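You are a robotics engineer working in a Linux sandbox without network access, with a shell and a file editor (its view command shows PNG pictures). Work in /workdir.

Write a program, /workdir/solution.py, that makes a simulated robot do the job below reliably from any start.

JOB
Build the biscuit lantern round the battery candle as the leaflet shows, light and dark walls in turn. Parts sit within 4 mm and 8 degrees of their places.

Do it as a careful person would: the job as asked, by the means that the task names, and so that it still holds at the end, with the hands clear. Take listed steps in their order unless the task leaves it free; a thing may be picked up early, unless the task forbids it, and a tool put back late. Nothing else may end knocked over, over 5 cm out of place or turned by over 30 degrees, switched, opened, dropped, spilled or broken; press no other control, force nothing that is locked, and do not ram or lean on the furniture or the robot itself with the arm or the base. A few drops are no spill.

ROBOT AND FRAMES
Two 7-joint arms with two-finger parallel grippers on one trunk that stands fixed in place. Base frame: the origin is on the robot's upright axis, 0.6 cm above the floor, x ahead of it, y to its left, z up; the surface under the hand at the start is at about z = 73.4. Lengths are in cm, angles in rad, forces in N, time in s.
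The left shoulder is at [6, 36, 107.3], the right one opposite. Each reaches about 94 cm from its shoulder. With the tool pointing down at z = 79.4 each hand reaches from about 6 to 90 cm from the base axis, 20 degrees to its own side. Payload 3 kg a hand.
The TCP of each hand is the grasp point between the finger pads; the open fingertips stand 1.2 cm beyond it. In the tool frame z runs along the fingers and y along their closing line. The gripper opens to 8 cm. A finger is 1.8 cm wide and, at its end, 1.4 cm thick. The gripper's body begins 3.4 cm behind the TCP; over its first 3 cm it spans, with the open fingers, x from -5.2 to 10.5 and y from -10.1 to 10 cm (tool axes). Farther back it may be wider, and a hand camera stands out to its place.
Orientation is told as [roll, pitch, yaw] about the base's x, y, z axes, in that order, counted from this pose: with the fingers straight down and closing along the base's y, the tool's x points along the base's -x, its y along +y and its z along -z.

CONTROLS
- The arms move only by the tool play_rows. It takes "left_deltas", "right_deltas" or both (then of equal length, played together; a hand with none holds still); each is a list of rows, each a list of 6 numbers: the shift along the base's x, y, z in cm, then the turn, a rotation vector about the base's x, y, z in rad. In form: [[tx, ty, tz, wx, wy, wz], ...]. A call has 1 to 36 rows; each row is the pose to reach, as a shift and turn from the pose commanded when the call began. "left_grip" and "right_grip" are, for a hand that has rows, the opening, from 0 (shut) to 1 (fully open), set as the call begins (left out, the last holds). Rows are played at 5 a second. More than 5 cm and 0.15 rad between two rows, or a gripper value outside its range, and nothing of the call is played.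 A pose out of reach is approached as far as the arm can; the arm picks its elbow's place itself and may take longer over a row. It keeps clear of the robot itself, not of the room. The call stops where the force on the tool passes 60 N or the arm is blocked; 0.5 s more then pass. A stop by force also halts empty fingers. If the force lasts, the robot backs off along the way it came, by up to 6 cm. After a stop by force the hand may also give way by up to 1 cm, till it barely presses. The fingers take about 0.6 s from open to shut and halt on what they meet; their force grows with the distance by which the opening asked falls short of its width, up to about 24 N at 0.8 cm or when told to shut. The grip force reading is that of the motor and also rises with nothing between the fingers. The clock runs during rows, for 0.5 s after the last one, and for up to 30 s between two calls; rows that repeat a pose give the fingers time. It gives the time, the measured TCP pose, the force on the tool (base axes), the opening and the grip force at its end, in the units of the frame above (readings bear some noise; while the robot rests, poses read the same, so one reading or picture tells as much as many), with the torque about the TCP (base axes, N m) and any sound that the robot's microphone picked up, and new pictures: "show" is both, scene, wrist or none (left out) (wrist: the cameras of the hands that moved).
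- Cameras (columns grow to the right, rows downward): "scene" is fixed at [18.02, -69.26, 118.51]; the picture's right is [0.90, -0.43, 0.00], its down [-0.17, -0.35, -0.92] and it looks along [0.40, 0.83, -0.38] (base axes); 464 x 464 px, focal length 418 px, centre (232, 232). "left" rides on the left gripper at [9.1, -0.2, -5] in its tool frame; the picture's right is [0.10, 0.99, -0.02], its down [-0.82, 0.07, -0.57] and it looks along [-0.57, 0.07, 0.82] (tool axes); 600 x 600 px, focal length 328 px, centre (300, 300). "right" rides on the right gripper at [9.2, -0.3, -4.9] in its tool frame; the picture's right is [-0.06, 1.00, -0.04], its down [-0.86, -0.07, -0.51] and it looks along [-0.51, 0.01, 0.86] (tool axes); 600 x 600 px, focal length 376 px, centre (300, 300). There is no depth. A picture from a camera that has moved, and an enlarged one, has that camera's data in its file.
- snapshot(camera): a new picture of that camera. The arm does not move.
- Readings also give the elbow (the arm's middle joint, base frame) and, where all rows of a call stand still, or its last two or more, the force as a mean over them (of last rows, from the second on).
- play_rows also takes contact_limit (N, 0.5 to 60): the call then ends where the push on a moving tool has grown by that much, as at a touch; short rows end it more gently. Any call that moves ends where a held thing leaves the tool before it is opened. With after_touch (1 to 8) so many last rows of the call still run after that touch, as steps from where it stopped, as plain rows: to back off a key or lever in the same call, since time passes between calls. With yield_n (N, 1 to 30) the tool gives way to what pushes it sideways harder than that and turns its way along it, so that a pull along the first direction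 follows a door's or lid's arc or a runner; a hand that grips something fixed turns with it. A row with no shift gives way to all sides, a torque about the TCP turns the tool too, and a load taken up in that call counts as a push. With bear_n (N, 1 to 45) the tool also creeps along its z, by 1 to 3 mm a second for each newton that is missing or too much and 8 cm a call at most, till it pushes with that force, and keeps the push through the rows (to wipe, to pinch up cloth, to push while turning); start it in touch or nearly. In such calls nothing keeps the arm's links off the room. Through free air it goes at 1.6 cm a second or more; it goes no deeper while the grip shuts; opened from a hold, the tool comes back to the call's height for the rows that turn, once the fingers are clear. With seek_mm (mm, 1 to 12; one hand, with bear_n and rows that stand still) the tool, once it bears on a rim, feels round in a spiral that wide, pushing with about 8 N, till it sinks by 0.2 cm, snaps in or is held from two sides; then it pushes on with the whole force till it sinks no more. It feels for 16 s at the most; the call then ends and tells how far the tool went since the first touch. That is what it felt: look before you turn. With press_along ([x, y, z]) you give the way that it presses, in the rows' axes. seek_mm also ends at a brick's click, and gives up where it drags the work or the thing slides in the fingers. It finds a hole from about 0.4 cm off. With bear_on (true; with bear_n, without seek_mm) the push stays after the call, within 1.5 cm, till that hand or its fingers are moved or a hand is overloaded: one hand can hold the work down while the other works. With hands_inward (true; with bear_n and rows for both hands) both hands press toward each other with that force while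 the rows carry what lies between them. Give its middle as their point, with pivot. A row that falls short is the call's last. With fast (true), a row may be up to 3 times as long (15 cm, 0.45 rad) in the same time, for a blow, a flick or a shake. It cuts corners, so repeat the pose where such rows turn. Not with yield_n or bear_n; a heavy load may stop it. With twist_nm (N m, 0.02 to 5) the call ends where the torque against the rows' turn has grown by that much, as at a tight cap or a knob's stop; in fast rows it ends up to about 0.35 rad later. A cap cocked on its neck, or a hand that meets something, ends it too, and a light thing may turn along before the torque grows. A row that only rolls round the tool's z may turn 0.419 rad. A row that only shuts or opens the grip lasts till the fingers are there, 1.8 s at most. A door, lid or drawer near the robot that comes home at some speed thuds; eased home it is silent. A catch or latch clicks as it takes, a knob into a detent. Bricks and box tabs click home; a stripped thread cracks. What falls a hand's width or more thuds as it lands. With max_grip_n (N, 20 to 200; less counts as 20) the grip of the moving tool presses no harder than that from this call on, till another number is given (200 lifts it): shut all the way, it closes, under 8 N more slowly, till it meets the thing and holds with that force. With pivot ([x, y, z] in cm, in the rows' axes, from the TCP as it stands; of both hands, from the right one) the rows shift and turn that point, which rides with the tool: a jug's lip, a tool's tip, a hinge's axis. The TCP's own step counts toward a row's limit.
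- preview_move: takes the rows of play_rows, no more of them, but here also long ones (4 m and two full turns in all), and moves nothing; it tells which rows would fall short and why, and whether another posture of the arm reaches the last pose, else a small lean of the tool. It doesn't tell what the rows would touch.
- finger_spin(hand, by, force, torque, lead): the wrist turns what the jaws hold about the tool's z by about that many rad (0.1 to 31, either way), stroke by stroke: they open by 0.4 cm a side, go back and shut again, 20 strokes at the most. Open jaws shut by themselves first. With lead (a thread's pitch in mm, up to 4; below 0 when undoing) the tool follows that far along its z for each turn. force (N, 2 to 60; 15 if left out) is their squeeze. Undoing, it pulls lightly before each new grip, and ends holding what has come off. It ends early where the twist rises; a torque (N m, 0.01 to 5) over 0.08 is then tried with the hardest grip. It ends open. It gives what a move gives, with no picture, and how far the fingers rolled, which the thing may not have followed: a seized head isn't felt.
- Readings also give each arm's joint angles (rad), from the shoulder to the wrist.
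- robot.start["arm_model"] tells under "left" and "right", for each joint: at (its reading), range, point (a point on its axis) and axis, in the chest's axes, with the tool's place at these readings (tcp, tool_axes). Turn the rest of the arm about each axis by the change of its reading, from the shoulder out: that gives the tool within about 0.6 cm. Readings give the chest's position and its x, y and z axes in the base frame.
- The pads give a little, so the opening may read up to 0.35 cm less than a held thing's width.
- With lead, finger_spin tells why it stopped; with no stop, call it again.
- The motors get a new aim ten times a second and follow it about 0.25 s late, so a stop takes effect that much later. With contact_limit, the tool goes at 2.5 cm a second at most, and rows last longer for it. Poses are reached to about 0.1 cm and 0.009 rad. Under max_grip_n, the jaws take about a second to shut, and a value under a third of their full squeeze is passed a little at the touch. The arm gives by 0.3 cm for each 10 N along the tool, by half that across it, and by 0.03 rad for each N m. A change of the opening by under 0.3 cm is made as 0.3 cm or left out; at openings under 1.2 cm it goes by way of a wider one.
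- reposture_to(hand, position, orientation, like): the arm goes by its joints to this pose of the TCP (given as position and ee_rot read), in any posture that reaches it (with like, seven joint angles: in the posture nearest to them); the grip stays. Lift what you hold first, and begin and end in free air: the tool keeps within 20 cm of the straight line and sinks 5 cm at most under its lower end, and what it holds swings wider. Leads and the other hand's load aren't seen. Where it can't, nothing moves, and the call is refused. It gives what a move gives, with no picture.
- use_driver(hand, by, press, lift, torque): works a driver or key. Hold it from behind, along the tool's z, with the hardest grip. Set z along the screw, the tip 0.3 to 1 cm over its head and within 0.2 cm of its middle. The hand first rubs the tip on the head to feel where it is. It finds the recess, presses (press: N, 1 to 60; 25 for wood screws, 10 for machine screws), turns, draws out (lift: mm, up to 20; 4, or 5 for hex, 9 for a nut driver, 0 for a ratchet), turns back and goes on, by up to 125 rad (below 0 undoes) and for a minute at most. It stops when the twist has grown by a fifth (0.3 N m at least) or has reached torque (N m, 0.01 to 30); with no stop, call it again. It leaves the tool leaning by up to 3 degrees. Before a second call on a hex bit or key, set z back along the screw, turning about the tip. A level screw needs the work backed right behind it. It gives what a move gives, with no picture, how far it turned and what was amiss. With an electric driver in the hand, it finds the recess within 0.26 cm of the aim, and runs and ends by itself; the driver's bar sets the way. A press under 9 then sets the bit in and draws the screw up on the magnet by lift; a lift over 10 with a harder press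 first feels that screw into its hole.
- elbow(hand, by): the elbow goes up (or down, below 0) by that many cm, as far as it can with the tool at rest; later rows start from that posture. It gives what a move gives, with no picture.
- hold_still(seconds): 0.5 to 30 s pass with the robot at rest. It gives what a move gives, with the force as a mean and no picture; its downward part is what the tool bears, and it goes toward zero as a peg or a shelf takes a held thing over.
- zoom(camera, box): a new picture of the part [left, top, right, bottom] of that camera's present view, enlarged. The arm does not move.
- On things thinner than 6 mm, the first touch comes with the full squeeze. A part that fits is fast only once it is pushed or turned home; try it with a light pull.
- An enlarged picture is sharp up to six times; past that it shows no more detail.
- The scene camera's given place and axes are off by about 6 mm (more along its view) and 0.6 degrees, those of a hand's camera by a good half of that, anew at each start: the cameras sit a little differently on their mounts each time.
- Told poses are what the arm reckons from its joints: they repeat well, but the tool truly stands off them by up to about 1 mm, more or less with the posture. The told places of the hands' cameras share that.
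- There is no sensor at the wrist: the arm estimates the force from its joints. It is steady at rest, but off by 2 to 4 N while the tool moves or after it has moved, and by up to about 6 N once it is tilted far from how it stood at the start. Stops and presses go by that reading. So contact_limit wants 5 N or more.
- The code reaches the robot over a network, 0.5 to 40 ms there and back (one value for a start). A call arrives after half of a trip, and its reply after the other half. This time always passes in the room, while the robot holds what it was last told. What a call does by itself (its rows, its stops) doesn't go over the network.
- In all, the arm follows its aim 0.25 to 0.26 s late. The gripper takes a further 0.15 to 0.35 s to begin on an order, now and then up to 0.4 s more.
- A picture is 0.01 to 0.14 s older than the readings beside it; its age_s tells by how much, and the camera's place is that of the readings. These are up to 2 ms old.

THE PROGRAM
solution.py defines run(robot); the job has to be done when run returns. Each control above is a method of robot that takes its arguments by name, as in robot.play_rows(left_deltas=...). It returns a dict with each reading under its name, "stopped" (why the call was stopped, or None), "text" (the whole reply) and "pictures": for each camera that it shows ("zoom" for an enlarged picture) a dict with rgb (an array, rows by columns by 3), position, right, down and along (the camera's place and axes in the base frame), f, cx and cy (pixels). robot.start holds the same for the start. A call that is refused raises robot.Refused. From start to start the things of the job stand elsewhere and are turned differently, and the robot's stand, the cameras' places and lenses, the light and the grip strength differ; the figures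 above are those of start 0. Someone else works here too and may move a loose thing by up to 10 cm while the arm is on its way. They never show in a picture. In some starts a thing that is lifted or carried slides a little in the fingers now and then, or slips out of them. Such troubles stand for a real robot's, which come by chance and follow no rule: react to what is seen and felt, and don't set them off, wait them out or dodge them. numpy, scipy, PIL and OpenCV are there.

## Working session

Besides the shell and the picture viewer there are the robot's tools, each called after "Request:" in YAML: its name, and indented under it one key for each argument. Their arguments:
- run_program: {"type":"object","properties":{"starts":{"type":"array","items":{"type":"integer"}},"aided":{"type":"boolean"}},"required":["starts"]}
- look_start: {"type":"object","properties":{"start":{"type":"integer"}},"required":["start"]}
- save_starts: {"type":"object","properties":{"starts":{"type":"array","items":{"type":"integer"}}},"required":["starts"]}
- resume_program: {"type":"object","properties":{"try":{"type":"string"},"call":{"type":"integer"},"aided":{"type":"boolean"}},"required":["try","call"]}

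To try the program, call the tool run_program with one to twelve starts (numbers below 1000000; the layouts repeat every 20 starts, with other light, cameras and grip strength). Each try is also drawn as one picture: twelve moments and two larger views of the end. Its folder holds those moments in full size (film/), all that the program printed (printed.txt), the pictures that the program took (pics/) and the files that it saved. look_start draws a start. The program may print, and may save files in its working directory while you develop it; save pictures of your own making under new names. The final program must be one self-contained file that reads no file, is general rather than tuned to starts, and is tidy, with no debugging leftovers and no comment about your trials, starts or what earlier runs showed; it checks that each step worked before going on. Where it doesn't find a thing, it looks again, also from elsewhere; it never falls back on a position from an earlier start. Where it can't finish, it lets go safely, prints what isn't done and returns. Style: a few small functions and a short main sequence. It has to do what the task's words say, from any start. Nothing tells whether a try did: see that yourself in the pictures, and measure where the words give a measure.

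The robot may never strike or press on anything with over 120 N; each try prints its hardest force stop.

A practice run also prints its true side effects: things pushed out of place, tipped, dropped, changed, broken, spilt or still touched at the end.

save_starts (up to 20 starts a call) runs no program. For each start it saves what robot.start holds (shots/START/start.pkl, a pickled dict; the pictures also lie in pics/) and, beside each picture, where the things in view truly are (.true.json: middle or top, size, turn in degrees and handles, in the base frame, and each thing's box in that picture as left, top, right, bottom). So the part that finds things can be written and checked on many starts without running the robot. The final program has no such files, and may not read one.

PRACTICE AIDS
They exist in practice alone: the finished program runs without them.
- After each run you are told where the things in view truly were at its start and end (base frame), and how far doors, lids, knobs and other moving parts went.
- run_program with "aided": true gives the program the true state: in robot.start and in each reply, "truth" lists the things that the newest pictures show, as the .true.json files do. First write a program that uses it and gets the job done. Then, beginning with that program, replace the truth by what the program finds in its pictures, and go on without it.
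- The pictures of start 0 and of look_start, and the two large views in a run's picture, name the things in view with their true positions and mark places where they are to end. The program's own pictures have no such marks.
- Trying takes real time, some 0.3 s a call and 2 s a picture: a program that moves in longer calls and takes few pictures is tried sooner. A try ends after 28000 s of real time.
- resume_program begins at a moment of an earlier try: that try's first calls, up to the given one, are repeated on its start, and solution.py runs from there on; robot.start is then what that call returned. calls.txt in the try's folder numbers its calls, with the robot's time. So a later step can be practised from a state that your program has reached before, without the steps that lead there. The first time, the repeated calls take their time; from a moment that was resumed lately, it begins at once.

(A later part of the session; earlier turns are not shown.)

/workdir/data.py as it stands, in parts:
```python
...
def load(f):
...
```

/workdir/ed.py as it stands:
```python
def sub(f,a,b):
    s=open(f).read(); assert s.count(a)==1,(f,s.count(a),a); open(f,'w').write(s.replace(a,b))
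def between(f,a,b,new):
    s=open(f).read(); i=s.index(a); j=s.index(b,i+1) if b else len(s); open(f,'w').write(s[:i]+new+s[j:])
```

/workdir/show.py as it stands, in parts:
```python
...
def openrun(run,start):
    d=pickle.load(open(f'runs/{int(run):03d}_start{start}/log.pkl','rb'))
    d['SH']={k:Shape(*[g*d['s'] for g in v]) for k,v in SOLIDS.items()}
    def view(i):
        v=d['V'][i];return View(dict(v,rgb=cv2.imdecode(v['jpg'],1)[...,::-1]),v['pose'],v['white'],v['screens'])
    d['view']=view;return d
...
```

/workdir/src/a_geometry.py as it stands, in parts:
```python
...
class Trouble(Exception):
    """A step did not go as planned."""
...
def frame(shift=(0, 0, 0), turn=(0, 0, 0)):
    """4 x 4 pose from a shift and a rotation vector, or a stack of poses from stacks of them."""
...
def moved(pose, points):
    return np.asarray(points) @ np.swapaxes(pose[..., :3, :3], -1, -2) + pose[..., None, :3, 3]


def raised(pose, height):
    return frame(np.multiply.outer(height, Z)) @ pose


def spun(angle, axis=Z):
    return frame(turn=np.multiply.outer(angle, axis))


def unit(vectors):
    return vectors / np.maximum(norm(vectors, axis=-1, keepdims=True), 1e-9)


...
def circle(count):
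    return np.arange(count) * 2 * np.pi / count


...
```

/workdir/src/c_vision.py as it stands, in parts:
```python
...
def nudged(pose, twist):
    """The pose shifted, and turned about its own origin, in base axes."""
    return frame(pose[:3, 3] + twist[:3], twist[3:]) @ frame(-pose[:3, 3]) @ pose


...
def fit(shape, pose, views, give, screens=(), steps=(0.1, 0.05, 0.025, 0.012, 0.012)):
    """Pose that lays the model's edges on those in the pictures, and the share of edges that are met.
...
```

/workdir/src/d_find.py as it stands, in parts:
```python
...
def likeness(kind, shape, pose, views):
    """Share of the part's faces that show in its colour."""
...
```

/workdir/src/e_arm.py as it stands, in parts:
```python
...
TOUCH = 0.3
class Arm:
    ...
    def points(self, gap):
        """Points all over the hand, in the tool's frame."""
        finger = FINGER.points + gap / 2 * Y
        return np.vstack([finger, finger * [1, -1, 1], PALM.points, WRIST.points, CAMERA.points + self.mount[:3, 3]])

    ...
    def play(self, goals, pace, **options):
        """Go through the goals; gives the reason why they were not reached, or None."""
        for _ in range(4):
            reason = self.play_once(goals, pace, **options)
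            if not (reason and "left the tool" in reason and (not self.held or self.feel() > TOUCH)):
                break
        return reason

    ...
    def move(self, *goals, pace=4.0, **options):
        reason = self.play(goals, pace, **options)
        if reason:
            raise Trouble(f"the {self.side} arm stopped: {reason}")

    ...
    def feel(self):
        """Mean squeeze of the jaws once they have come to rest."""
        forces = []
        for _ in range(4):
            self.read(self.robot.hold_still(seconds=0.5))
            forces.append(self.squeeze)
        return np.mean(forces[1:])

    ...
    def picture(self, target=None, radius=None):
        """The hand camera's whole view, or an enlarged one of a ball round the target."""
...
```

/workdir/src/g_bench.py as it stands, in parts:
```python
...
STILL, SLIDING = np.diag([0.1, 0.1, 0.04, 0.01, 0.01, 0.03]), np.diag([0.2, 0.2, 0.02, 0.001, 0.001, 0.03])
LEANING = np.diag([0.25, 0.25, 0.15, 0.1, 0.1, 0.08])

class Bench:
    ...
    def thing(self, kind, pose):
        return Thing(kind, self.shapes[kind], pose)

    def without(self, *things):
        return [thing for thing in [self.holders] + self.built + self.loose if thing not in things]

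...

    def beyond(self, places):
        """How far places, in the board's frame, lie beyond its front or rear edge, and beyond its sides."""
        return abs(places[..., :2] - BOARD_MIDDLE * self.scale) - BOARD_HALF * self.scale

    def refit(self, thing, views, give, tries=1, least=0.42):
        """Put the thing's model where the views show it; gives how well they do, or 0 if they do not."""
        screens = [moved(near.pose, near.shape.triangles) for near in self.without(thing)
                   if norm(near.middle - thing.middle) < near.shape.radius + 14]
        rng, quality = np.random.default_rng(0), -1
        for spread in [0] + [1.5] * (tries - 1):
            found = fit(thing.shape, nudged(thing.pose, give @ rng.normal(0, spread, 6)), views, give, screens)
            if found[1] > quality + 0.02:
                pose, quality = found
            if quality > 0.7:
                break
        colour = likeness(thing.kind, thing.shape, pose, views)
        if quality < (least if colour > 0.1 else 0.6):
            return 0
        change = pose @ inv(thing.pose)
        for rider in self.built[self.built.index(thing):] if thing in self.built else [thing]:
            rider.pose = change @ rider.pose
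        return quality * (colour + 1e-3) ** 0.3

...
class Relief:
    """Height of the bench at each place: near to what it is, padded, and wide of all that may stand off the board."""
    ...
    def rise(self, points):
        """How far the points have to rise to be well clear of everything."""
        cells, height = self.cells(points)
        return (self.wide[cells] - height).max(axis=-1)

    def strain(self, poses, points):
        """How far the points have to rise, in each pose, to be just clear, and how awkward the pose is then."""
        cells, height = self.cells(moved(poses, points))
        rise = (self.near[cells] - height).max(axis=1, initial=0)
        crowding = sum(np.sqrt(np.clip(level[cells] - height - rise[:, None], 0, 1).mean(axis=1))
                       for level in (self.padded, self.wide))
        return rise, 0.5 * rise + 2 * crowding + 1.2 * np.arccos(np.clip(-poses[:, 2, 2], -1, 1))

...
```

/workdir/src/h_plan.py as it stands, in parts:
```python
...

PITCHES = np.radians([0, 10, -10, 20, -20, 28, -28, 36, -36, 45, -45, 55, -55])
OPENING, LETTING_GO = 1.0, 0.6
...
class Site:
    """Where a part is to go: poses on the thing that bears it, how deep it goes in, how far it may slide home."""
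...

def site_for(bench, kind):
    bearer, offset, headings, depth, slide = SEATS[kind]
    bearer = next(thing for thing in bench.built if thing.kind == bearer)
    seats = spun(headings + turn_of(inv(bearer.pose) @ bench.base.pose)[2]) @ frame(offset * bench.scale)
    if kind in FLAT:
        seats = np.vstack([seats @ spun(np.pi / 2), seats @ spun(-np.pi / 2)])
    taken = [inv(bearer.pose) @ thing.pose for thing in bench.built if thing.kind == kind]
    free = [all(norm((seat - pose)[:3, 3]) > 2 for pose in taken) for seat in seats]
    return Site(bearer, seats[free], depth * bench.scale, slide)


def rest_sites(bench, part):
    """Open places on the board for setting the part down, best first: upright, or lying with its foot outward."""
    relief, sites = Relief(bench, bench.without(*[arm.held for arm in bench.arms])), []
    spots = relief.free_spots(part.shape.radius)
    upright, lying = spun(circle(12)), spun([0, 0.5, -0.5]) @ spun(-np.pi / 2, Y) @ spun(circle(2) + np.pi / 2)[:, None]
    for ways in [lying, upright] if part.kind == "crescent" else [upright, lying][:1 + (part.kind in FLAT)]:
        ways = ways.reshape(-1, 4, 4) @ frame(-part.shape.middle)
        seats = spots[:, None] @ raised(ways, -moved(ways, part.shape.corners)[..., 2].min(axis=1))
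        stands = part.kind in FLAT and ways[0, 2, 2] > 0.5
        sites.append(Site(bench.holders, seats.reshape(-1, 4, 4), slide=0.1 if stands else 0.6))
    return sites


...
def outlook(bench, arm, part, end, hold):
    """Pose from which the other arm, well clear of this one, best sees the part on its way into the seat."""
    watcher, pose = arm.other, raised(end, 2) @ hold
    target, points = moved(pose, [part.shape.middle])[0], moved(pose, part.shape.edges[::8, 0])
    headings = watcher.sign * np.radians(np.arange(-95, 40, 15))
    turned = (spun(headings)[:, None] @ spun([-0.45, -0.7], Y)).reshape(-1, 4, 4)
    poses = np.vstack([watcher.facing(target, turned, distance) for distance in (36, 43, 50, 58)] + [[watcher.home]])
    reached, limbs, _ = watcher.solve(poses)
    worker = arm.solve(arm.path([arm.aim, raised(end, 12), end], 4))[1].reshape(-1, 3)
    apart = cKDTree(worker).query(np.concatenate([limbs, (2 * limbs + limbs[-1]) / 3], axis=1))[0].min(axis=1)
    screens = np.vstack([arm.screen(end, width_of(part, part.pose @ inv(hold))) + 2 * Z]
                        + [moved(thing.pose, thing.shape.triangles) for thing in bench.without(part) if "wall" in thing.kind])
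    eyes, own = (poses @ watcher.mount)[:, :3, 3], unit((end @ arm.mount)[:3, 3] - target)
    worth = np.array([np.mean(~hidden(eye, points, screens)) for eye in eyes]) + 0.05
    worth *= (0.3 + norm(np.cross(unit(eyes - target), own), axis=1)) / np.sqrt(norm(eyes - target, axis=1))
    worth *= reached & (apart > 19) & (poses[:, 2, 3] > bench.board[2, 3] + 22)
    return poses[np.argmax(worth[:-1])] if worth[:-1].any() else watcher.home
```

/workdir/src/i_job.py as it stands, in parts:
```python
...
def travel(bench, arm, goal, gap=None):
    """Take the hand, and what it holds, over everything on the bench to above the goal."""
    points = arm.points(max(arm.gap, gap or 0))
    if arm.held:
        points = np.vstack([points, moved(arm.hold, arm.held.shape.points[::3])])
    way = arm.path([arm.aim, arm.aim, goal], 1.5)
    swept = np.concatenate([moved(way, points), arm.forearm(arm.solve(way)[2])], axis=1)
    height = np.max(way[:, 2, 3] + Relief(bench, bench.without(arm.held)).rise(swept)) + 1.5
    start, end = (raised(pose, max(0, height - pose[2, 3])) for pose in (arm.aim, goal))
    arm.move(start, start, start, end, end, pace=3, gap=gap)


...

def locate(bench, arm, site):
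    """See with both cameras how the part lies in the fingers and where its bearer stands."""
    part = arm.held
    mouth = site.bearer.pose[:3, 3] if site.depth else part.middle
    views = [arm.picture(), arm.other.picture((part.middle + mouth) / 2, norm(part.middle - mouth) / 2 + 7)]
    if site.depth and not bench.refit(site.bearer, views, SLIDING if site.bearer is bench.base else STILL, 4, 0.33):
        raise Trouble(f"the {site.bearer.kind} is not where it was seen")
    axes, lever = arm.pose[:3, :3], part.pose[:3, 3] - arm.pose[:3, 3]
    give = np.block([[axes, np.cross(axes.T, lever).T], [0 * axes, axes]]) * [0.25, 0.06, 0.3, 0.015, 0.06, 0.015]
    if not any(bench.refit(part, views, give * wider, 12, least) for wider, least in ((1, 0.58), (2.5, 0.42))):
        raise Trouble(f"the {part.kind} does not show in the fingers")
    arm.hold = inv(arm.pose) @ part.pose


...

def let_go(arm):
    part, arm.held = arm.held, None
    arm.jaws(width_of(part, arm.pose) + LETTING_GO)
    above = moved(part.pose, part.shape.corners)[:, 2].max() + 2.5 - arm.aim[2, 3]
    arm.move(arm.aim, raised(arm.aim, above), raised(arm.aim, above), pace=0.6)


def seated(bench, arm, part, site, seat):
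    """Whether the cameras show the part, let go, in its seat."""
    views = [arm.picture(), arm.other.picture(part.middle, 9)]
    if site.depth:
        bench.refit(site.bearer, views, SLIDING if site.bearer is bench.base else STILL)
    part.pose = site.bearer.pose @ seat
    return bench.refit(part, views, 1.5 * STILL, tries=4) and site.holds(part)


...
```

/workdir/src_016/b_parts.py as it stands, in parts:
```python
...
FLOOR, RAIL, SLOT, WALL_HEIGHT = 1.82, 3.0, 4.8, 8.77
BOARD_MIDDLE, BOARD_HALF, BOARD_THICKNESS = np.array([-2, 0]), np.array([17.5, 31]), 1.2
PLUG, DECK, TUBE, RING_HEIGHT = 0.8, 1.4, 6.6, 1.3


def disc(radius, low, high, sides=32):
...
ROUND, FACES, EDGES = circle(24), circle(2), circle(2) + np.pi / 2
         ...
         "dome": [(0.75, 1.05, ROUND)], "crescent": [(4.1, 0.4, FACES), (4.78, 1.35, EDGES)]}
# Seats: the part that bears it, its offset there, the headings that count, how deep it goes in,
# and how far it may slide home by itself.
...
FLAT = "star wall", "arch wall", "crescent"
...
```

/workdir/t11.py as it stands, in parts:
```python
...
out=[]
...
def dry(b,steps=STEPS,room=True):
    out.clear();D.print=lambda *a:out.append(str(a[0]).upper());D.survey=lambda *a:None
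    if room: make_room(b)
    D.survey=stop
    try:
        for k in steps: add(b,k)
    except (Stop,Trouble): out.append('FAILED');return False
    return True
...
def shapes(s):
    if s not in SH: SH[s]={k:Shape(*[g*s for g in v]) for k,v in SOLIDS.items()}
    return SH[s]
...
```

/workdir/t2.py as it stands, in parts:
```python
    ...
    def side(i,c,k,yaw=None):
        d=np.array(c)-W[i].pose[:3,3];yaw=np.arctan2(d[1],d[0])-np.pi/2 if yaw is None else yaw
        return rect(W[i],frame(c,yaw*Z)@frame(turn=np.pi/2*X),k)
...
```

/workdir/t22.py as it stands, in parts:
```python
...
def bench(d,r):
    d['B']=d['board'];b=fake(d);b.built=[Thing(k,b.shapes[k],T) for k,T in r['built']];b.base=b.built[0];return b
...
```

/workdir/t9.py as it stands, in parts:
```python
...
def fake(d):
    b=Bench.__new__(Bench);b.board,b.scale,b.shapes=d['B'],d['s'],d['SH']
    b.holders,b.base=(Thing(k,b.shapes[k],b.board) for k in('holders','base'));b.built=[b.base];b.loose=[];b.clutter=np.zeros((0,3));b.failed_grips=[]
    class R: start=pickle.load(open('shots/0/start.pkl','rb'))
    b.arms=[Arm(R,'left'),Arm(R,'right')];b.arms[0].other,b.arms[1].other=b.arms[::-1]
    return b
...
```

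View /workdir/v/a.jpg

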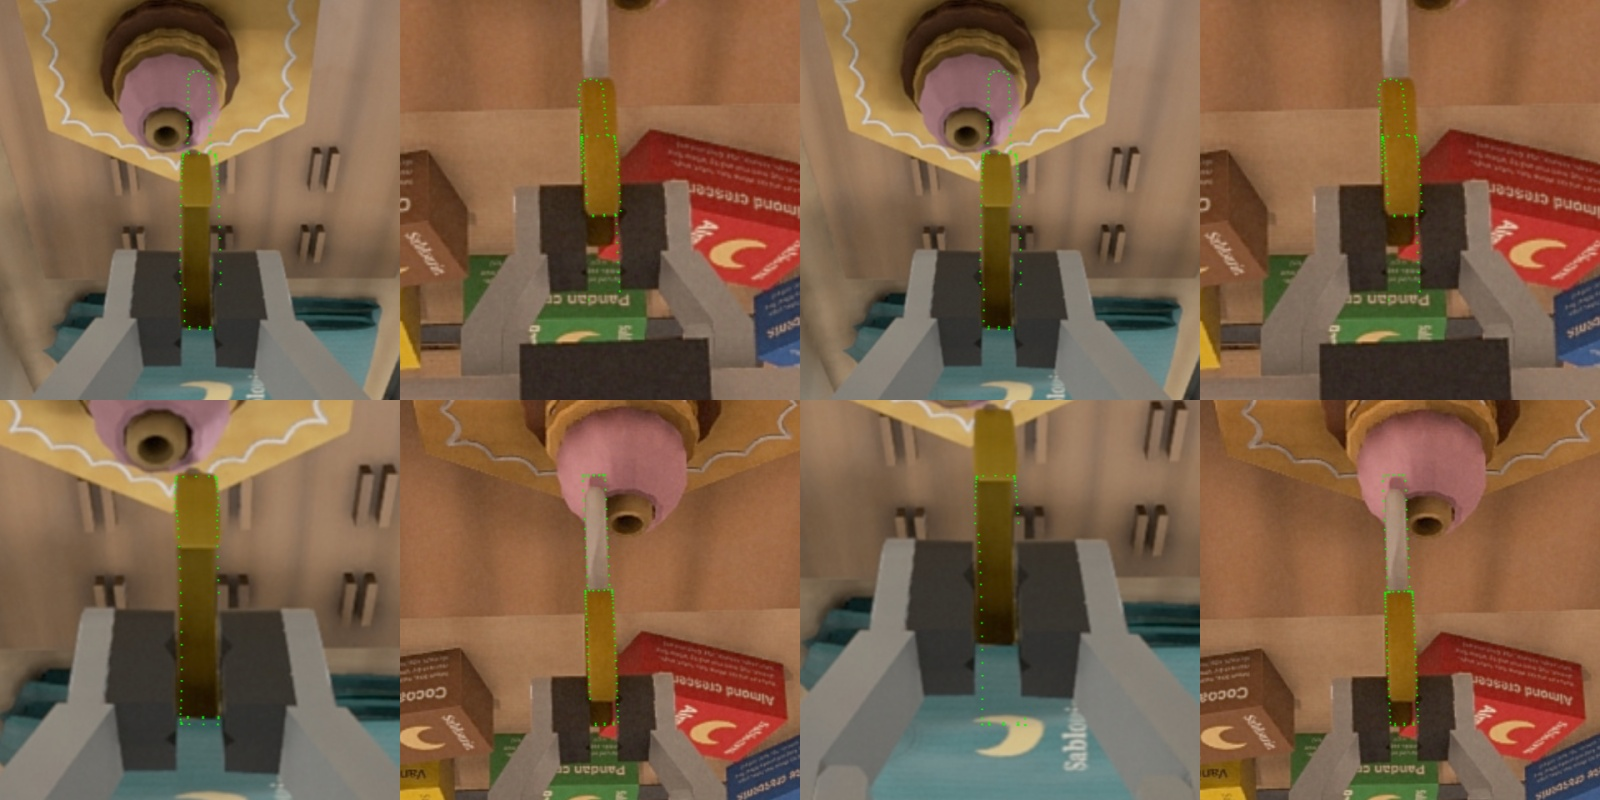

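```bash
cd /workdir
grep -B9 -A8 TROUBLE runs/018_start311/log.txt | grep -v feel | cut -c1-190; for s in 305 309 310 312 313; do echo == $s; grep -E "SEATED (roof|cres|dome)|FAIL|SQUEEZE|fell short|thud" runs/018_start$s/log.txt | cut -c1-150; done
```

```text
 164.2 c76    fit#6 candle q0.89 col0.83 n1 [0.01 -0.02 0.01 | 0.0 0.1 0.1] 
 167.3 c77   play right {'contact_limit': 9} miss [0.01 -0.00 -0.02 | 0.1 0.2 0.0] gap 4.4 0.0 F [-1.6  0.5  1.3] 
 190.0 c98 PINCH 3.35 3.28 2.5 True 23s
 192.6 c100   play right {} miss [8.11 7.36 0.08 | -0.3 -0.5 0.5] gap 3.18 0.1 F [ 0.   1.8 -1.1] stopped in row 4 (right hand): the held thing left the tool; the commanded pose is now the m
 192.6 c100   TEXT ["right joints allow a turn about the tool's z of: [3.142, -3.84]", 'stopped in row 4 (right hand): the held thing left the tool; the commanded pose is now the measured on
 196.7 c104 TROUBLE the right arm stopped: stopped in row 4 (right hand): the held thing left the tool; the commanded pose is now the measured one
 235.5 c132    fit#7 base q0.57 col0.82 n1 [0.07 -0.00 -0.00 | -0.0 -0.0 0.3] 
 235.5 c132 survey#8 [('roof', 73.6, -30.3, 77.5, 0), ('cresc', 55.0, -24.6, 77.4, 0), ('candl', 58.7, -4.2, 76.2, 0), ('star ', 76.6, 21.0, 78.6, 0), ('small', 57.0, 1.0, 75.2, 2), ('arch '
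 254.2 c135 REPOSTURE left [-0.799, -0.648, 0.527, 2.597, 0.342, 1.147, -0.51] [-0.211, -0.56, -0.007, 2.613, -0.003, 1.089, -0.213] None
 265.6 c141 survey#9 [('dome', 79.9, 20.1, 75.6, 0), (3,)]  []
 265.6 c141 plan candle cost 0.77 right [58.7  -4.18 76.69 -0.   -0.01  0.   -0.6 ] [69.57 -1.75 78.41  0.    0.   -0.    1.49] 1.1s
 274.5 c144 REPOSTURE left [-0.674, -0.613, 0.417, 2.604, 0.264, 1.121, -0.443] [-0.215, -0.564, -0.002, 2.615, -0.003, 1.087, -0.215] None
 283.0 c148    fit#10 candle q0.89 col0.89 n1 [0.02 -0.01 -0.06 | 0.5 0.5 -0.3] 
--
 564.1 c363    fit#49 star wall q0.80 col0.41 n1 [-0.00 -0.01 -0.03 | 0.2 0.0 0.1] 
 564.1 c363   slip [-0.02 0.00 0.03 | 0.0 0.2 -0.1]
 567.8 c365   play left {'contact_limit': 8} miss [0.05 0.02 0.02 | 0.1 -0.1 0.2] gap 0.55 1.3 F [-3.4 -2.  -0.2] 
 567.8 c367    fit#50 base q0.81 col0.59 n1 [-0.05 -0.02 0.01 | -0.1 0.0 0.0] 
 567.8 c367    fit#51 star wall q0.83 col0.36 n1 [0.08 0.24 0.27 | 2.8 -0.9 -0.4] 
 567.8 c367   slip [0.08 0.01 -0.27 | -0.6 2.9 0.4]
 571.5 c371    fit#52 base q0.74 col0.58 n1 [-0.02 0.04 0.00 | -0.0 0.0 -0.2] 
 571.5 c371    fit#53 star wall q0.72 col0.58 n2 [0.16 0.40 -0.05 | -1.9 -0.7 -0.5] 
 571.5 c371 NOT SEATED star wall [0.29 -0.19 -0.05 | -0.8 1.8 -0.5]
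 571.5 c371 TROUBLE the star wall does not sit right
 598.5 c388 REPOSTURE left [0.255, -0.616, -0.431, 2.604, -0.276, 1.127, 0.024] [-0.211, -0.56, -0.003, 2.615, -0.005, 1.087, -0.209] None
 608.3 c396 survey#54 [('roof', 73.6, -30.3, 77.6, 0), ('cresc', 55.0, -24.7, 77.4, 1), ('dome', 79.8, 20.1, 75.6, 3), ('small', 57.1, 1.0, 75.1, 0), ('large', 49.4, -3.3, 74.6, 16), ('arch 
 636.6 c404 survey#55 [('arch ', 74.1, 12.6, 78.6, 0), (3,)]  []
 643.0 c407 REPOSTURE left [-0.712, -0.623, 0.449, 2.604, 0.293, 1.127, -0.466] [-0.215, -0.56, -0.003, 2.613, 0.0, 1.087, -0.218] None
 651.3 c411    fit#56 star wall q0.70 col0.73 n6 [-0.11 -0.06 0.11 | 0.7 0.1 2.5] 
 651.3 c411 plan arch wall cost -0.10 left [69.11 21.53 81.71  0.   -0.    0.   -1.65] [66.95 -5.38 83.4  -0.    0.    0.   -0.61] 0.1s
 651.3 c411 plan arch wall cost -0.13 left [59.15 22.87 81.75 -0.   -0.    0.   -1.41] [66.95 -5.38 83.4  -0.    0.    0.   -0.61] 0.1s
 651.3 c411 plan arch wall cost -0.01 left [74.15 12.61 81.76 -0.   -0.    0.   -1.74] [66.95 -5.38 83.4  -0.    0.    0.   -0.61] 0.1s
== 305
 621.0 c412 SEATED roof [0.07 -0.01 0.08 | -0.1 -0.1 0.9]
 861.8 c575 SEATED dome [-0.02 0.01 0.06 | -0.2 0.1 -0.2]
 930.9 c619 SEATED crescent [0.03 0.02 -0.01 | 0.3 -0.0 0.2]
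== 309
 203.4 c108 SEATED dome [0.03 -0.00 0.04 | -0.4 -0.2 -0.1]
 687.0 c443 SEATED roof [0.04 0.01 0.03 | -0.1 0.0 0.7]
 875.8 c581 SEATED dome [0.04 -0.04 0.05 | 0.1 -0.1 -0.5]
 962.9 c641 SEATED crescent [0.13 0.00 -0.01 | -0.2 0.3 0.5]
== 310
 678.6 c458 SEATED roof [0.03 -0.02 0.02 | -0.0 -0.0 0.1]
 899.5 c617 SEATED dome [-0.15 0.19 -0.00 | 0.0 0.1 0.3]
 967.7 c661 SEATED crescent [-0.03 0.05 -0.03 | 0.2 -0.2 0.2]
== 312
 587.7 c391 SEATED roof [-0.03 0.04 0.06 | 0.0 -0.1 -0.0]
 805.2 c543 SEATED dome [-0.00 0.02 0.04 | 0.1 0.2 -0.0]
 880.4 c592 SEATED crescent [-0.00 0.01 0.01 | 0.2 -0.2 0.0]
== 313
 642.9 c425 SEATED roof [0.02 -0.05 0.02 | 0.1 0.2 0.1]
 849.7 c574 SEATED dome [0.01 0.10 0.06 | 0.1 0.2 -0.2]
 927.1 c623 SEATED crescent [0.01 0.02 -0.02 | 0.3 -0.2 0.1]
```

```bash
cd /workdir; awk '/SEATED roof/{f=1} f' runs/018_start310/log.txt | grep -E "roof|plan|'contact_limit': 8|SEATED" | cut -c1-170; cat > t32.py <<'E'
from show import *
for f in sorted(glob.glob(f'runs/0{sys.argv[1]}_start*/log.pkl')):
    d=pickle.load(open(f,'rb'));R=d['R'];o=[]
    base=[r for r in R if r['kind']=='base']
    if not base: continue
    B=base[-1]['after'];i0=[i for i,r in enumerate(R) if r['kind']=='base'][-1]
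    print(f[5:17],' '.join(f"{norm((inv(B)@r['after'])[:2,3])*10:.1f}" for r in R[i0:] if r['kind']=='roof'))
E
python3 t32.py '1[568]'
```

```text
 678.6 c458 SEATED roof [0.03 -0.02 0.02 | -0.0 -0.0 0.1]
 680.6 c459 plan large ring cost 0.90 right [ 66.83 -16.32  77.21  -0.02   0.01   0.    -0.03] [73.53  2.04 87.79 -0.   -0.    0.    0.5 ] 0.4s
 692.7 c465 plan large ring cost 0.88 right [ 66.82 -16.31  77.16   0.01  -0.     0.    -0.04] [73.53  2.06 87.76 -0.   -0.    0.    0.5 ] 0.3s
 738.5 c502    fit#94 roof q0.70 col0.63 n2 [-0.10 -0.01 -0.04 | -0.3 -0.5 0.0] 
 740.2 c505    fit#96 roof q0.70 col0.60 n4 [-0.01 -0.01 -0.05 | -0.1 0.2 -0.1] 
 747.5 c507   play right {'contact_limit': 8} miss [-0.00 0.04 0.03 | -0.1 -0.2 0.0] gap 5.08 2.1 F [-0.1  0.1  0.4] 
 747.5 c509    fit#98 roof q0.68 col0.38 n4 [0.00 0.05 0.04 | -0.2 -0.1 0.1] 
 751.5 c513    fit#100 roof q0.66 col0.42 n1 [-0.00 0.00 -0.00 | 0.0 -0.1 0.1] 
 751.5 c513 SEATED large ring [-0.04 -0.05 -0.01 | 0.6 -0.6 0.8]
 753.3 c514 plan small ring cost 1.27 right [ 64.34 -25.82  77.24   0.04  -0.02   0.    -1.59] [73.38  2.1  88.96 -0.01 -0.01  0.    0.5 ] 0.3s
 780.7 c528 plan small ring cost 1.20 right [ 64.36 -25.87  77.13   0.     0.    -0.    -1.59] [73.41  2.1  88.84 -0.01 -0.01  0.    0.5 ] 0.1s
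 825.2 c558    fit#106 roof q0.74 col0.50 n1 [-0.00 -0.10 0.00 | 0.4 0.0 0.0] 
 826.9 c561    fit#108 roof q0.75 col0.49 n1 [-0.01 0.01 0.00 | -0.0 0.2 -0.1] 
 832.8 c563   play right {'contact_limit': 8} miss [-0.00 0.05 -0.06 | -0.0 0.2 0.0] gap 3.86 2.4 F [-0.4 -0.4  1.2] 
 832.8 c565    fit#110 roof q0.69 col0.35 n4 [-0.02 -0.03 -0.04 | -0.0 0.1 -0.1] 
 836.3 c569    fit#112 roof q0.67 col0.47 n1 [0.02 0.03 0.01 | -0.0 -0.0 0.0] 
 836.3 c569 SEATED small ring [0.00 -0.03 0.11 | 0.2 0.7 -0.1]
 838.1 c570 plan dome cost 1.58 right [54.21 -9.93 76.99 -0.01 -0.21  0.   -0.02] [73.39  1.54 90.2   0.34 -0.01  0.   -1.59] 0.3s
 850.8 c576 plan dome cost 1.57 right [54.2  -9.94 77.04 -0.02 -0.19  0.   -0.02] [73.38  1.52 90.28  0.34 -0.01  0.   -1.59] 0.3s
 889.7 c606    fit#117 roof q0.70 col0.59 n4 [0.05 0.05 -0.06 | -0.7 -0.8 -0.0] 
 891.8 c609    fit#119 roof q0.81 col0.56 n1 [-0.00 0.02 0.01 | 0.1 0.2 0.1] 
 896.5 c611   play right {'contact_limit': 8} miss [-0.03 -0.02 -0.01 | 0.0 -0.3 0.2] gap 3.23 2.3 F [0.2 1.1 1.7] 
 896.5 c613    fit#121 roof q0.73 col0.53 n1 [-0.20 0.18 0.02 | 0.0 -0.3 -0.3] 
 899.5 c617    fit#123 roof q0.73 col0.59 n1 [0.02 0.01 0.01 | -0.2 0.0 0.1] 
 899.5 c617 SEATED dome [-0.15 0.19 -0.00 | 0.0 0.1 0.3]
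 901.3 c618 plan crescent cost 0.25 right [ 59.94 -20.83  79.64  -0.02  -0.01   0.    -1.27] [73.19  2.35 92.83 -0.02 -0.02  0.    1.55] 0.1s
 926.5 c632 plan crescent cost 0.26 right [ 59.93 -20.83  79.73   0.01  -0.01   0.    -1.28] [73.19  2.35 92.83 -0.02 -0.02  0.    1.55] 0.1s
 957.4 c650    fit#129 roof q0.80 col0.47 n1 [0.10 -0.06 0.06 | 0.9 1.1 -0.2] 
 959.0 c653    fit#131 roof q0.77 col0.41 n1 [0.00 0.03 0.03 | 0.0 0.0 -0.1] 
 963.5 c655   play right {'contact_limit': 8} miss [-0.04 -0.00 0.01 | 0.1 0.2 0.1] gap 0.66 1.6 F [-0.3  1.4  0.9] 
 963.5 c657    fit#133 roof q0.78 col0.45 n1 [-0.02 0.09 -0.03 | 0.1 -0.1 0.1] 
 967.7 c661    fit#135 roof q0.80 col0.51 n1 [0.03 -0.03 -0.00 | -0.2 0.1 -0.1] 
 967.7 c661 SEATED crescent [-0.03 0.05 -0.03 | 0.2 -0.2 0.2]
015_start200 0.4 0.3 0.6 0.3 0.5 0.5 0.7 0.6 0.7 1.0 1.1 1.1 1.0 1.0 1.2 1.1 1.3 1.3
015_start201 1.5 1.9 1.9 1.8 1.7 1.8 1.7 1.8 1.7 1.6 1.7 1.7 1.7 2.5 2.7 2.7 2.2
015_start203 0.7 1.7 1.7 1.2 1.5 0.8 0.9 0.4 0.6 1.6 1.9 1.7 1.8 0.7 0.7
015_start207 0.5 0.2 0.3 0.2 0.4 0.6 1.0 0.6 0.8 1.6 1.5 1.4 1.4 1.0 0.8 0.7 0.5
016_start202 0.7 0.9 0.8 0.7 0.7 0.9 1.2 1.0 1.1 1.4 1.3 2.4 2.1 1.8 1.9 1.9 1.8
016_start204 0.2 0.7 0.5 0.7 0.4 0.9 1.2 1.1 1.3 0.6 0.6 0.6 0.4 0.7 0.8 0.8 0.7
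016_start205 0.2
016_start206 0.2 0.2 0.3 0.4 0.2 1.9 2.4 2.2 2.3 0.5 0.5 0.6 0.4 0.6 0.8 1.2 1.0
016_start208 0.9 1.1 1.2 1.1 1.5 1.5 1.4 1.3 1.3 1.1 0.9 1.5 1.4 2.2 2.1 2.1 2.3
016_start209 0.8 0.4 0.6 0.5 0.4 0.8 0.9 0.7 0.7
016_start215 0.3 0.6 0.5 0.7 0.6 0.6 0.4 0.5 0.5 0.3 0.4 0.4 0.3
016_start217 184.2 184.3 184.2 175.4 175.1 175.4 174.4 174.0 174.3 174.5 174.5 174.5 175.0 174.8 174.9 174.5 174.1 174.4 174.7 174.5 174.7 173.8 173.5 173.7
018_start305 0.8 1.4 1.7 1.6 1.7 1.3 1.4 1.8 1.5 1.1 1.4 1.3 1.2 1.5 1.5 1.5 1.5
018_start309 0.4 0.6 0.4 0.6 0.6 0.8 1.0 1.1 0.8 0.6 0.4 0.2 0.2 0.7 0.5 0.7 0.5
018_start310 0.4 1.0 1.1 1.1 1.1 1.2 1.4 1.8 1.5 0.5 0.5 3.0 2.8 2.4 2.6 3.5 3.0
018_start311 1.1 0.8 1.4 1.5 1.6 1.1 0.8 1.9 1.0 1.1 0.8 0.9 0.8 2.7 2.5 2.5 2.4
018_start312 0.5 0.6 0.5 0.6 0.6 1.0 0.8 0.2 0.5 0.4 0.5 0.5 0.6 0.4 0.4 0.4 0.3
018_start313 0.5 0.6 0.9 1.2 1.0 0.6 0.4 0.5 0.5 2.2 2.5 2.9 3.0 0.6 0.7 0.8 0.9
018_start315 0.8 1.0 1.0 1.0 0.9 0.5 0.5 0.4 0.5 1.2 0.9 0.6 0.4 0.7 0.7 1.5 1.7 1.2 3.1
018_start317 0.4 1.1 1.0 1.2 0.9 0.8 0.8 0.9 0.8 0.6 0.5 0.9 0.8 4.7 5.9 3.3 2.8
```

```bash
cd /workdir; cp -r src src_018; export OMP_NUM_THREADS=1; cat > t33.py <<'E'
from show import *
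# relative roof offset measured in the same views
for s in sys.argv[1:]:
    d=openrun(18,s);R=d['R'];i0=[i for i,r in enumerate(R) if r['kind']=='base'][-1];B=R[i0]['after'];o=[]
    for r in R[i0:]:
        if r['kind']!='roof': continue
        V=[d['view'](i) for i in r['views']]
        scr=[moved(T,d['SH'][k].triangles) for k,T in r['others']+[('roof',r['after'])] if k!='base']
        p,q=fit(d['SH']['base'],B,V,SLIDING,scr)
        o.append(f"{norm((inv(B)@r['after'])[:2,3])*10:.1f}/{norm((inv(p)@r['after'])[:2,3])*10:.1f}q{q*10:.0f}")
    print(s,*o)
E
python3 t33.py 305 310 311 313; grep -h "feel" runs/018_start*/log.txt | awk '$4<1{print $5}' | sort -n | uniq -c | tr '\n' ';'
```

```text
305 0.8/0.7q6 1.4/1.1q8 1.7/1.2q8 1.6/1.4q8 1.7/1.3q8 1.3/0.7q7 1.4/0.8q7 1.8/1.2q7 1.5/0.7q7 1.1/0.8q8 1.4/0.9q8 1.3/0.9q8 1.2/1.0q8 1.5/1.1q7 1.5/1.1q7 1.5/0.9q8 1.5/0.7q6
310 0.4/0.4q8 1.0/0.8q7 1.1/1.1q6 1.1/0.7q7 1.1/0.5q7 1.2/0.2q7 1.4/0.5q7 1.8/0.7q7 1.5/0.7q7 0.5/1.9q7 0.5/1.5q7 3.0/3.0q7 2.8/2.9q8 2.4/2.6q7 2.6/2.9q7 3.5/3.5q7 3.0/3.3q7
311 1.1/1.0q8 0.8/1.2q7 1.4/1.5q7 1.5/2.0q7 1.6/1.6q7 1.1/0.8q6 0.8/1.2q6 1.9/2.8q6 1.0/1.2q6 1.1/0.7q6 0.8/0.7q7 0.9/1.1q7 0.8/0.9q7 2.7/0.4q6 2.5/0.8q6 2.5/0.9q6 2.4/2.1q7
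313 0.5/0.6q8 0.6/0.2q7 0.9/0.4q8 1.2/1.1q7 1.0/0.6q7 0.6/1.2q8 0.4/1.3q8 0.5/2.1q7 0.5/1.2q9 2.2/0.4q7 2.5/0.9q7 2.9/1.3q6 3.0/3.6q6 0.6/0.6q7 0.7/0.6q7 0.8/0.6q7 0.9/1.3q7
      2 0.0;      3 0.1;      2 0.4;      3 0.7;      3 0.8;      2 0.9;      4 1.1;      4 1.2;      5 1.3;      5 1.4;      7 1.5;      4 1.6;      2 1.8;      7 1.9;      2 2.0;      2 2.1;      2 2.2;      1 2.5;      1 2.6;      2 2.8;      3 2.9;      1 3.2;      1 3.5;      1 3.7;      1 3.9;      1 4.2;
```

```bash
cd /workdir; export OMP_NUM_THREADS=1; python3 - <<'E'
from ed import *
f='src/g_bench.py'
between(f,"        rng, quality = np.random.default_rng(0), -1\n","        colour = likeness(",
'''        rng, quality = np.random.default_rng(0), -1
        for attempt in range(tries):
            spread = max(1, attempt / 8)
            start = nudged(thing.pose, give @ rng.normal(0, 1.5 * spread * (attempt > 0), 6))
            found = fit(thing.shape, start, views, give * np.sqrt(spread), screens)
            if found[1] > quality + 0.02 * spread:
                pose, quality = found
            if quality > (0.7 if attempt < 11 else 0.6):
                break
''')
f='src/h_plan.py'
sub(f,"PITCHES = np.radians([0, 10, -10, 20, -20, 28, -28, 36, -36, 45, -45, 55, -55])","PITCHES = np.unique(np.outer(np.radians([0, 10, 20, 28, 36, 45, 55, 70, 90]), [1, -1]))")
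sub(f,"""    worth *= reached & (apart > 19)""","""    if part.kind in FLAT:
        worth *= 0.1 + abs(unit(eyes - target) @ pose[:3, 1])
    worth *= reached & (apart > 19)""")
E
cat ed.py; sed -n '/def refit/,/def detect/p' src/g_bench.py
```

```text
def sub(f,a,b):
    s=open(f).read(); assert s.count(a)==1,(f,s.count(a),a); open(f,'w').write(s.replace(a,b))
def between(f,a,b,new):
    s=open(f).read(); i=s.index(a); j=s.index(b,i+1) if b else len(s); open(f,'w').write(s[:i]+new+s[j:])
    def refit(self, thing, views, give, tries=1, least=0.42):
        """Put the thing's model where the views show it; gives how well they do, or 0 if they do not."""
        screens = [moved(near.pose, near.shape.triangles) for near in self.without(thing)
                   if norm(near.middle - thing.middle) < near.shape.radius + 14]
        rng, quality = np.random.default_rng(0), -1
        for attempt in range(tries):
            spread = max(1, attempt / 8)
            start = nudged(thing.pose, give @ rng.normal(0, 1.5 * spread * (attempt > 0), 6))
            found = fit(thing.shape, start, views, give * np.sqrt(spread), screens)
            if found[1] > quality + 0.02 * spread:
                pose, quality = found
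            if quality > (0.7 if attempt < 11 else 0.6):
                break
        colour = likeness(thing.kind, thing.shape, pose, views)
        if quality < (least if colour > 0.1 else 0.6):
            return 0
        change = pose @ inv(thing.pose)
        for rider in self.built[self.built.index(thing):] if thing in self.built else [thing]:
            rider.pose = change @ rider.pose
        return quality * (colour + 1e-3) ** 0.3

    def detect(self, views, guesses):
```

```bash
cd /workdir; export OMP_NUM_THREADS=1; python3 - <<'E'
from ed import *
f='src/b_parts.py'
sub(f,"PLUG, DECK, TUBE, RING_HEIGHT = 0.8, 1.4, 6.6, 1.3\n","PLUG, DECK, TUBE, RING_HEIGHT = 0.8, 1.4, 6.6, 1.3\nCEILING = FLOOR + WALL_HEIGHT - 0.68\n")
between(f,"# Seats: the part that bears it","FLAT = ",
'''# Seats: the place on the base, the headings that count, how deep the part goes in, how far it may slide home by itself.
SEATS = {"candle": ((FLOOR + 0.08) * Z, ROUND, 0.5, 0.1),
         "star wall": (FLOOR * Z - SLOT * X, circle(3), RAIL - FLOOR, 0.1),
         "arch wall": (FLOOR * Z + SLOT * X, circle(3), RAIL - FLOOR, 0.1),
         "roof": (CEILING * Z, circle(6), 0.68, 0.1),
         "large ring": ((CEILING + DECK) * Z, ROUND, TUBE - DECK, 1.1),
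         "small ring": ((CEILING + DECK + RING_HEIGHT) * Z, ROUND, TUBE - DECK - RING_HEIGHT, 1.1),
         "dome": ((CEILING + DECK + 2 * RING_HEIGHT) * Z, ROUND, TUBE - DECK - 2 * RING_HEIGHT, 1.1),
         "crescent": ((CEILING + TUBE - 2.3) * Z, circle(1), 2.3, 0.6)}
''')
f='src/g_bench.py'
sub(f,"if quality > (0.7 if attempt < 11 else 0.6):","if quality > max(0.7 - 0.01 * attempt, 0.58):")
sub(f,'''    def beyond(self, places):''','''    def sway(self):
        """How far the mouth of the roof's tube stands off the base's axis."""
        mouths = [moved(thing.pose, [TUBE * self.scale * Z])[0] for thing in self.built if thing.kind == "roof"]
        return sum(mouths - moved(self.base.pose, [(CEILING + TUBE) * self.scale * Z])[0] if mouths else [0 * Z]) * [1, 1, 0]

    def beyond(self, places):''')
between(f,'''        mouths = [moved(thing.pose, [TUBE''',"    def beyond(",'''        roof = next((thing for thing in self.built if thing.kind == "roof"), self.base)
        return ((roof.pose - self.base.pose) @ [0, 0, TUBE * self.scale, 1])[:3] * [1, 1, 0]

''')
f='src/h_plan.py'
sub(f,"abs(unit(eyes - target) @ pose[:3, 1])","abs(unit(eyes - target) @ end[:3, 1])")
between(f,"def site_for(","def rest_sites(",'''def site_for(bench, kind):
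    offset, headings, depth, slide = SEATS[kind]
    seats = spun(headings) @ frame(offset * bench.scale)
    if kind in FLAT:
        seats = np.vstack([seats @ spun(np.pi / 2), seats @ spun(-np.pi / 2)])
    taken = [inv(bench.base.pose) @ thing.pose for thing in bench.built if thing.kind == kind]
    free = [all(norm((seat - pose)[:3, 3]) > 2 for pose in taken) for seat in seats]
    return Site(bench.base, seats[free], depth * bench.scale, slide)


''')
f='src/i_job.py'
sub(f,"""    height = np.max(way[:, 2, 3] + Relief(bench, bench.without(arm.held)).rise(swept)) + 1.5
""","""    height = np.max(way[:, 2, 3] + Relief(bench, bench.without(arm.held)).rise(swept)) + (3.5 if arm.held else 1.5)
""")
between(f,"def locate(","def let_go(",'''def watch(bench, arm, part, site):
    """Views of the part from both hands; if it goes onto the lantern, the base and the roof are fitted to them."""
    far = bench.base.middle if site.depth else part.middle
    views = [arm.picture(), arm.other.picture((part.middle + far) / 2, norm(part.middle - far) / 2 + 7)]
    for thing in bench.built if site.depth else []:
        give = {"base": SLIDING, "roof": SWAYING}.get(thing.kind)
        if give is not None and not bench.refit(thing, views, give, tries=24, least=0.33):
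            raise Trouble(f"the {thing.kind} is not where it was seen")
    return views


def locate(bench, arm, site):
    """See how the part lies in the fingers."""
    part = arm.held
    axes, lever = arm.pose[:3, :3], part.pose[:3, 3] - arm.pose[:3, 3]
    give = np.block([[axes, np.cross(axes.T, lever).T], [0 * axes, axes]]) * [0.25, 0.06, 0.3, 0.015, 0.06, 0.015]
    if not bench.refit(part, watch(bench, arm, part, site), give, tries=50):
        raise Trouble(f"the {part.kind} does not show in the fingers")
    arm.hold = inv(arm.pose) @ part.pose


def place(bench, arm, site, seat):
    """Line the held part up over the seat, lower it, and let go once the cameras show that it has gone in.

    A part that sits on the roof's tube first draws the roof back to the middle of the walls."""
    def tool(height):
        return frame(height * Z + bench.sway() * bool(site.depth)) @ site.bearer.pose @ seat @ inv(arm.hold)

    part = arm.held
    travel(bench, arm, tool(site.depth + 1))
    locate(bench, arm, site)
    for _ in range(4):
        arm.move(tool((arm.pose - tool(0))[2, 3]), tool(site.depth + 0.8), tool(site.depth + 0.8), pace=1)
        locate(bench, arm, site)
        short = Relief(bench, bench.without(part)).strain(tool(0)[None], arm.points(arm.gap + LETTING_GO))[0][0]
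        arm.move(tool(site.depth + 0.35), pace=0.3)
        if arm.play([tool(short - 0.05)] * 2, pace=0.2, contact_limit=8) and arm.feel() < TOUCH:
            raise Trouble(f"the {part.kind} has slipped out of the fingers")
        locate(bench, arm, site)
        if (arm.pose - tool(short))[2, 3] < 0.25 and norm((arm.pose - tool(short)) @ arm.hold[:, 3]) < 0.6:
            if site.depth and norm(bench.sway()) > 0.15:
                arm.play([frame(-bench.sway() - 0.05 * unit(bench.sway())) @ arm.aim] * 2, pace=0.1, contact_limit=8)
            return let_go(arm)
        arm.move(raised(arm.aim, (tool(site.depth + 0.8) - arm.aim)[2, 3]), pace=0.5)
    raise Trouble(f"the {part.kind} does not go into its seat")


''')
between(f,"    views = [arm.picture(), arm.other.picture(part.middle, 9)]","    part.pose = site.bearer.pose @ seat\n","    views = watch(bench, arm, part, site)\n")
f='src/g_bench.py'
sub(f,"LEANING = np.diag([0.25, 0.25, 0.15, 0.1, 0.1, 0.08])","SWAYING, LEANING = np.diag([0.2, 0.2, 0.04, 0.006, 0.006, 0.03]), np.diag([0.25, 0.25, 0.15, 0.1, 0.1, 0.08])")
E
cat > t34.py <<'E'
from t11 import *
import t11
def carry2(b,part,site,r,views):
    c,arm,tool,seat=r;hold=inv(tool)@part.pose;end=site.bearer.pose@seat@inv(hold)
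    arm.aim=raised(tool,10);o=outlook(b,arm,part,raised(end,site.depth),hold);part.pose=site.bearer.pose@seat
    e=(o@arm.other.mount)[:3,3]-part.middle
    if part.kind in FLAT: out.append(f"{part.kind[:2]}{arm.side[0]}:{abs(unit(e)@end[:3,1]):.1f}/{norm(e):.0f}"+('!W' if norm(o-arm.other.home)<1 else ''))
D.carry=carry2
for n in sys.argv[1:]:
    d=pickle.load(open(f'v/det{n}.pkl','rb'));d['SH']=shapes(d['s']);b=fake(d);b.loose=[b.thing(k,T) for k,T in d['loose']]
    dry(b);print(n,*out,flush=True)
E
(timeout 400 python3 t34.py 100 101 104 108 112 > v/o1.txt 2>&1 &) ; timeout 400 python3 t34.py 115 117 114 111 118; sleep 5; cat v/o1.txt
```

```text
115 arr:0.8/84!W stl:0.8/45 stl:0.8/60 stl:0.8/45 arr:0.8/45 arl:0.8/45 arl:0.8/60 crr:0.8/52
117 stl:0.8/45 str:0.8/60 stl:0.7/44 stl:0.8/45 arl:0.8/45 arl:0.8/45 arl:0.8/44 arr:0.7/60 crr:0.7/45
114 stl:0.8/45 stl:0.7/45 stl:0.7/45 arl:0.7/45 arl:0.7/45 arl:0.8/60 crl:0.6/60
111 stl:0.8/45 stl:0.8/45 stl:0.8/60 arl:0.8/45 arl:0.8/45 arl:0.8/45 crr:0.7/45
118 stl:0.8/45 stl:0.8/45 stl:0.8/45 arl:0.8/45 arl:0.8/45 arl:0.8/52 crr:0.8/45
100 stl:0.8/45 stl:0.8/45 stl:0.8/45 arl:0.8/45 arl:0.8/45 arl:0.8/52 crr:0.8/45
101 stl:0.8/45 stl:0.7/45 stl:0.7/45 arl:0.8/45 arl:0.7/45 arl:0.8/60 crl:0.5/61
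104 arl:0.8/44 stl:0.8/45 stl:0.8/45 stl:0.8/60 arl:0.8/45 arr:0.8/45 arl:0.8/45 crr:0.7/45
108 stl:0.8/45 stl:0.8/45 stl:0.7/45 arl:0.8/45 arl:0.8/45 arl:0.8/60 crl:0.6/60
Traceback (most recent call last):
  File "/workdir/t34.py", line 10, in <module>
    d=pickle.load(open(f'v/det{n}.pkl','rb'));d['SH']=shapes(d['s']);b=fake(d);b.loose=[b.thing(k,T) for k,T in d['loose']]
                  ~~~~^^^^^^^^^^^^^^^^^^^^^^
FileNotFoundError: [Errno 2] No such file or directory: 'v/det112.pkl'
```

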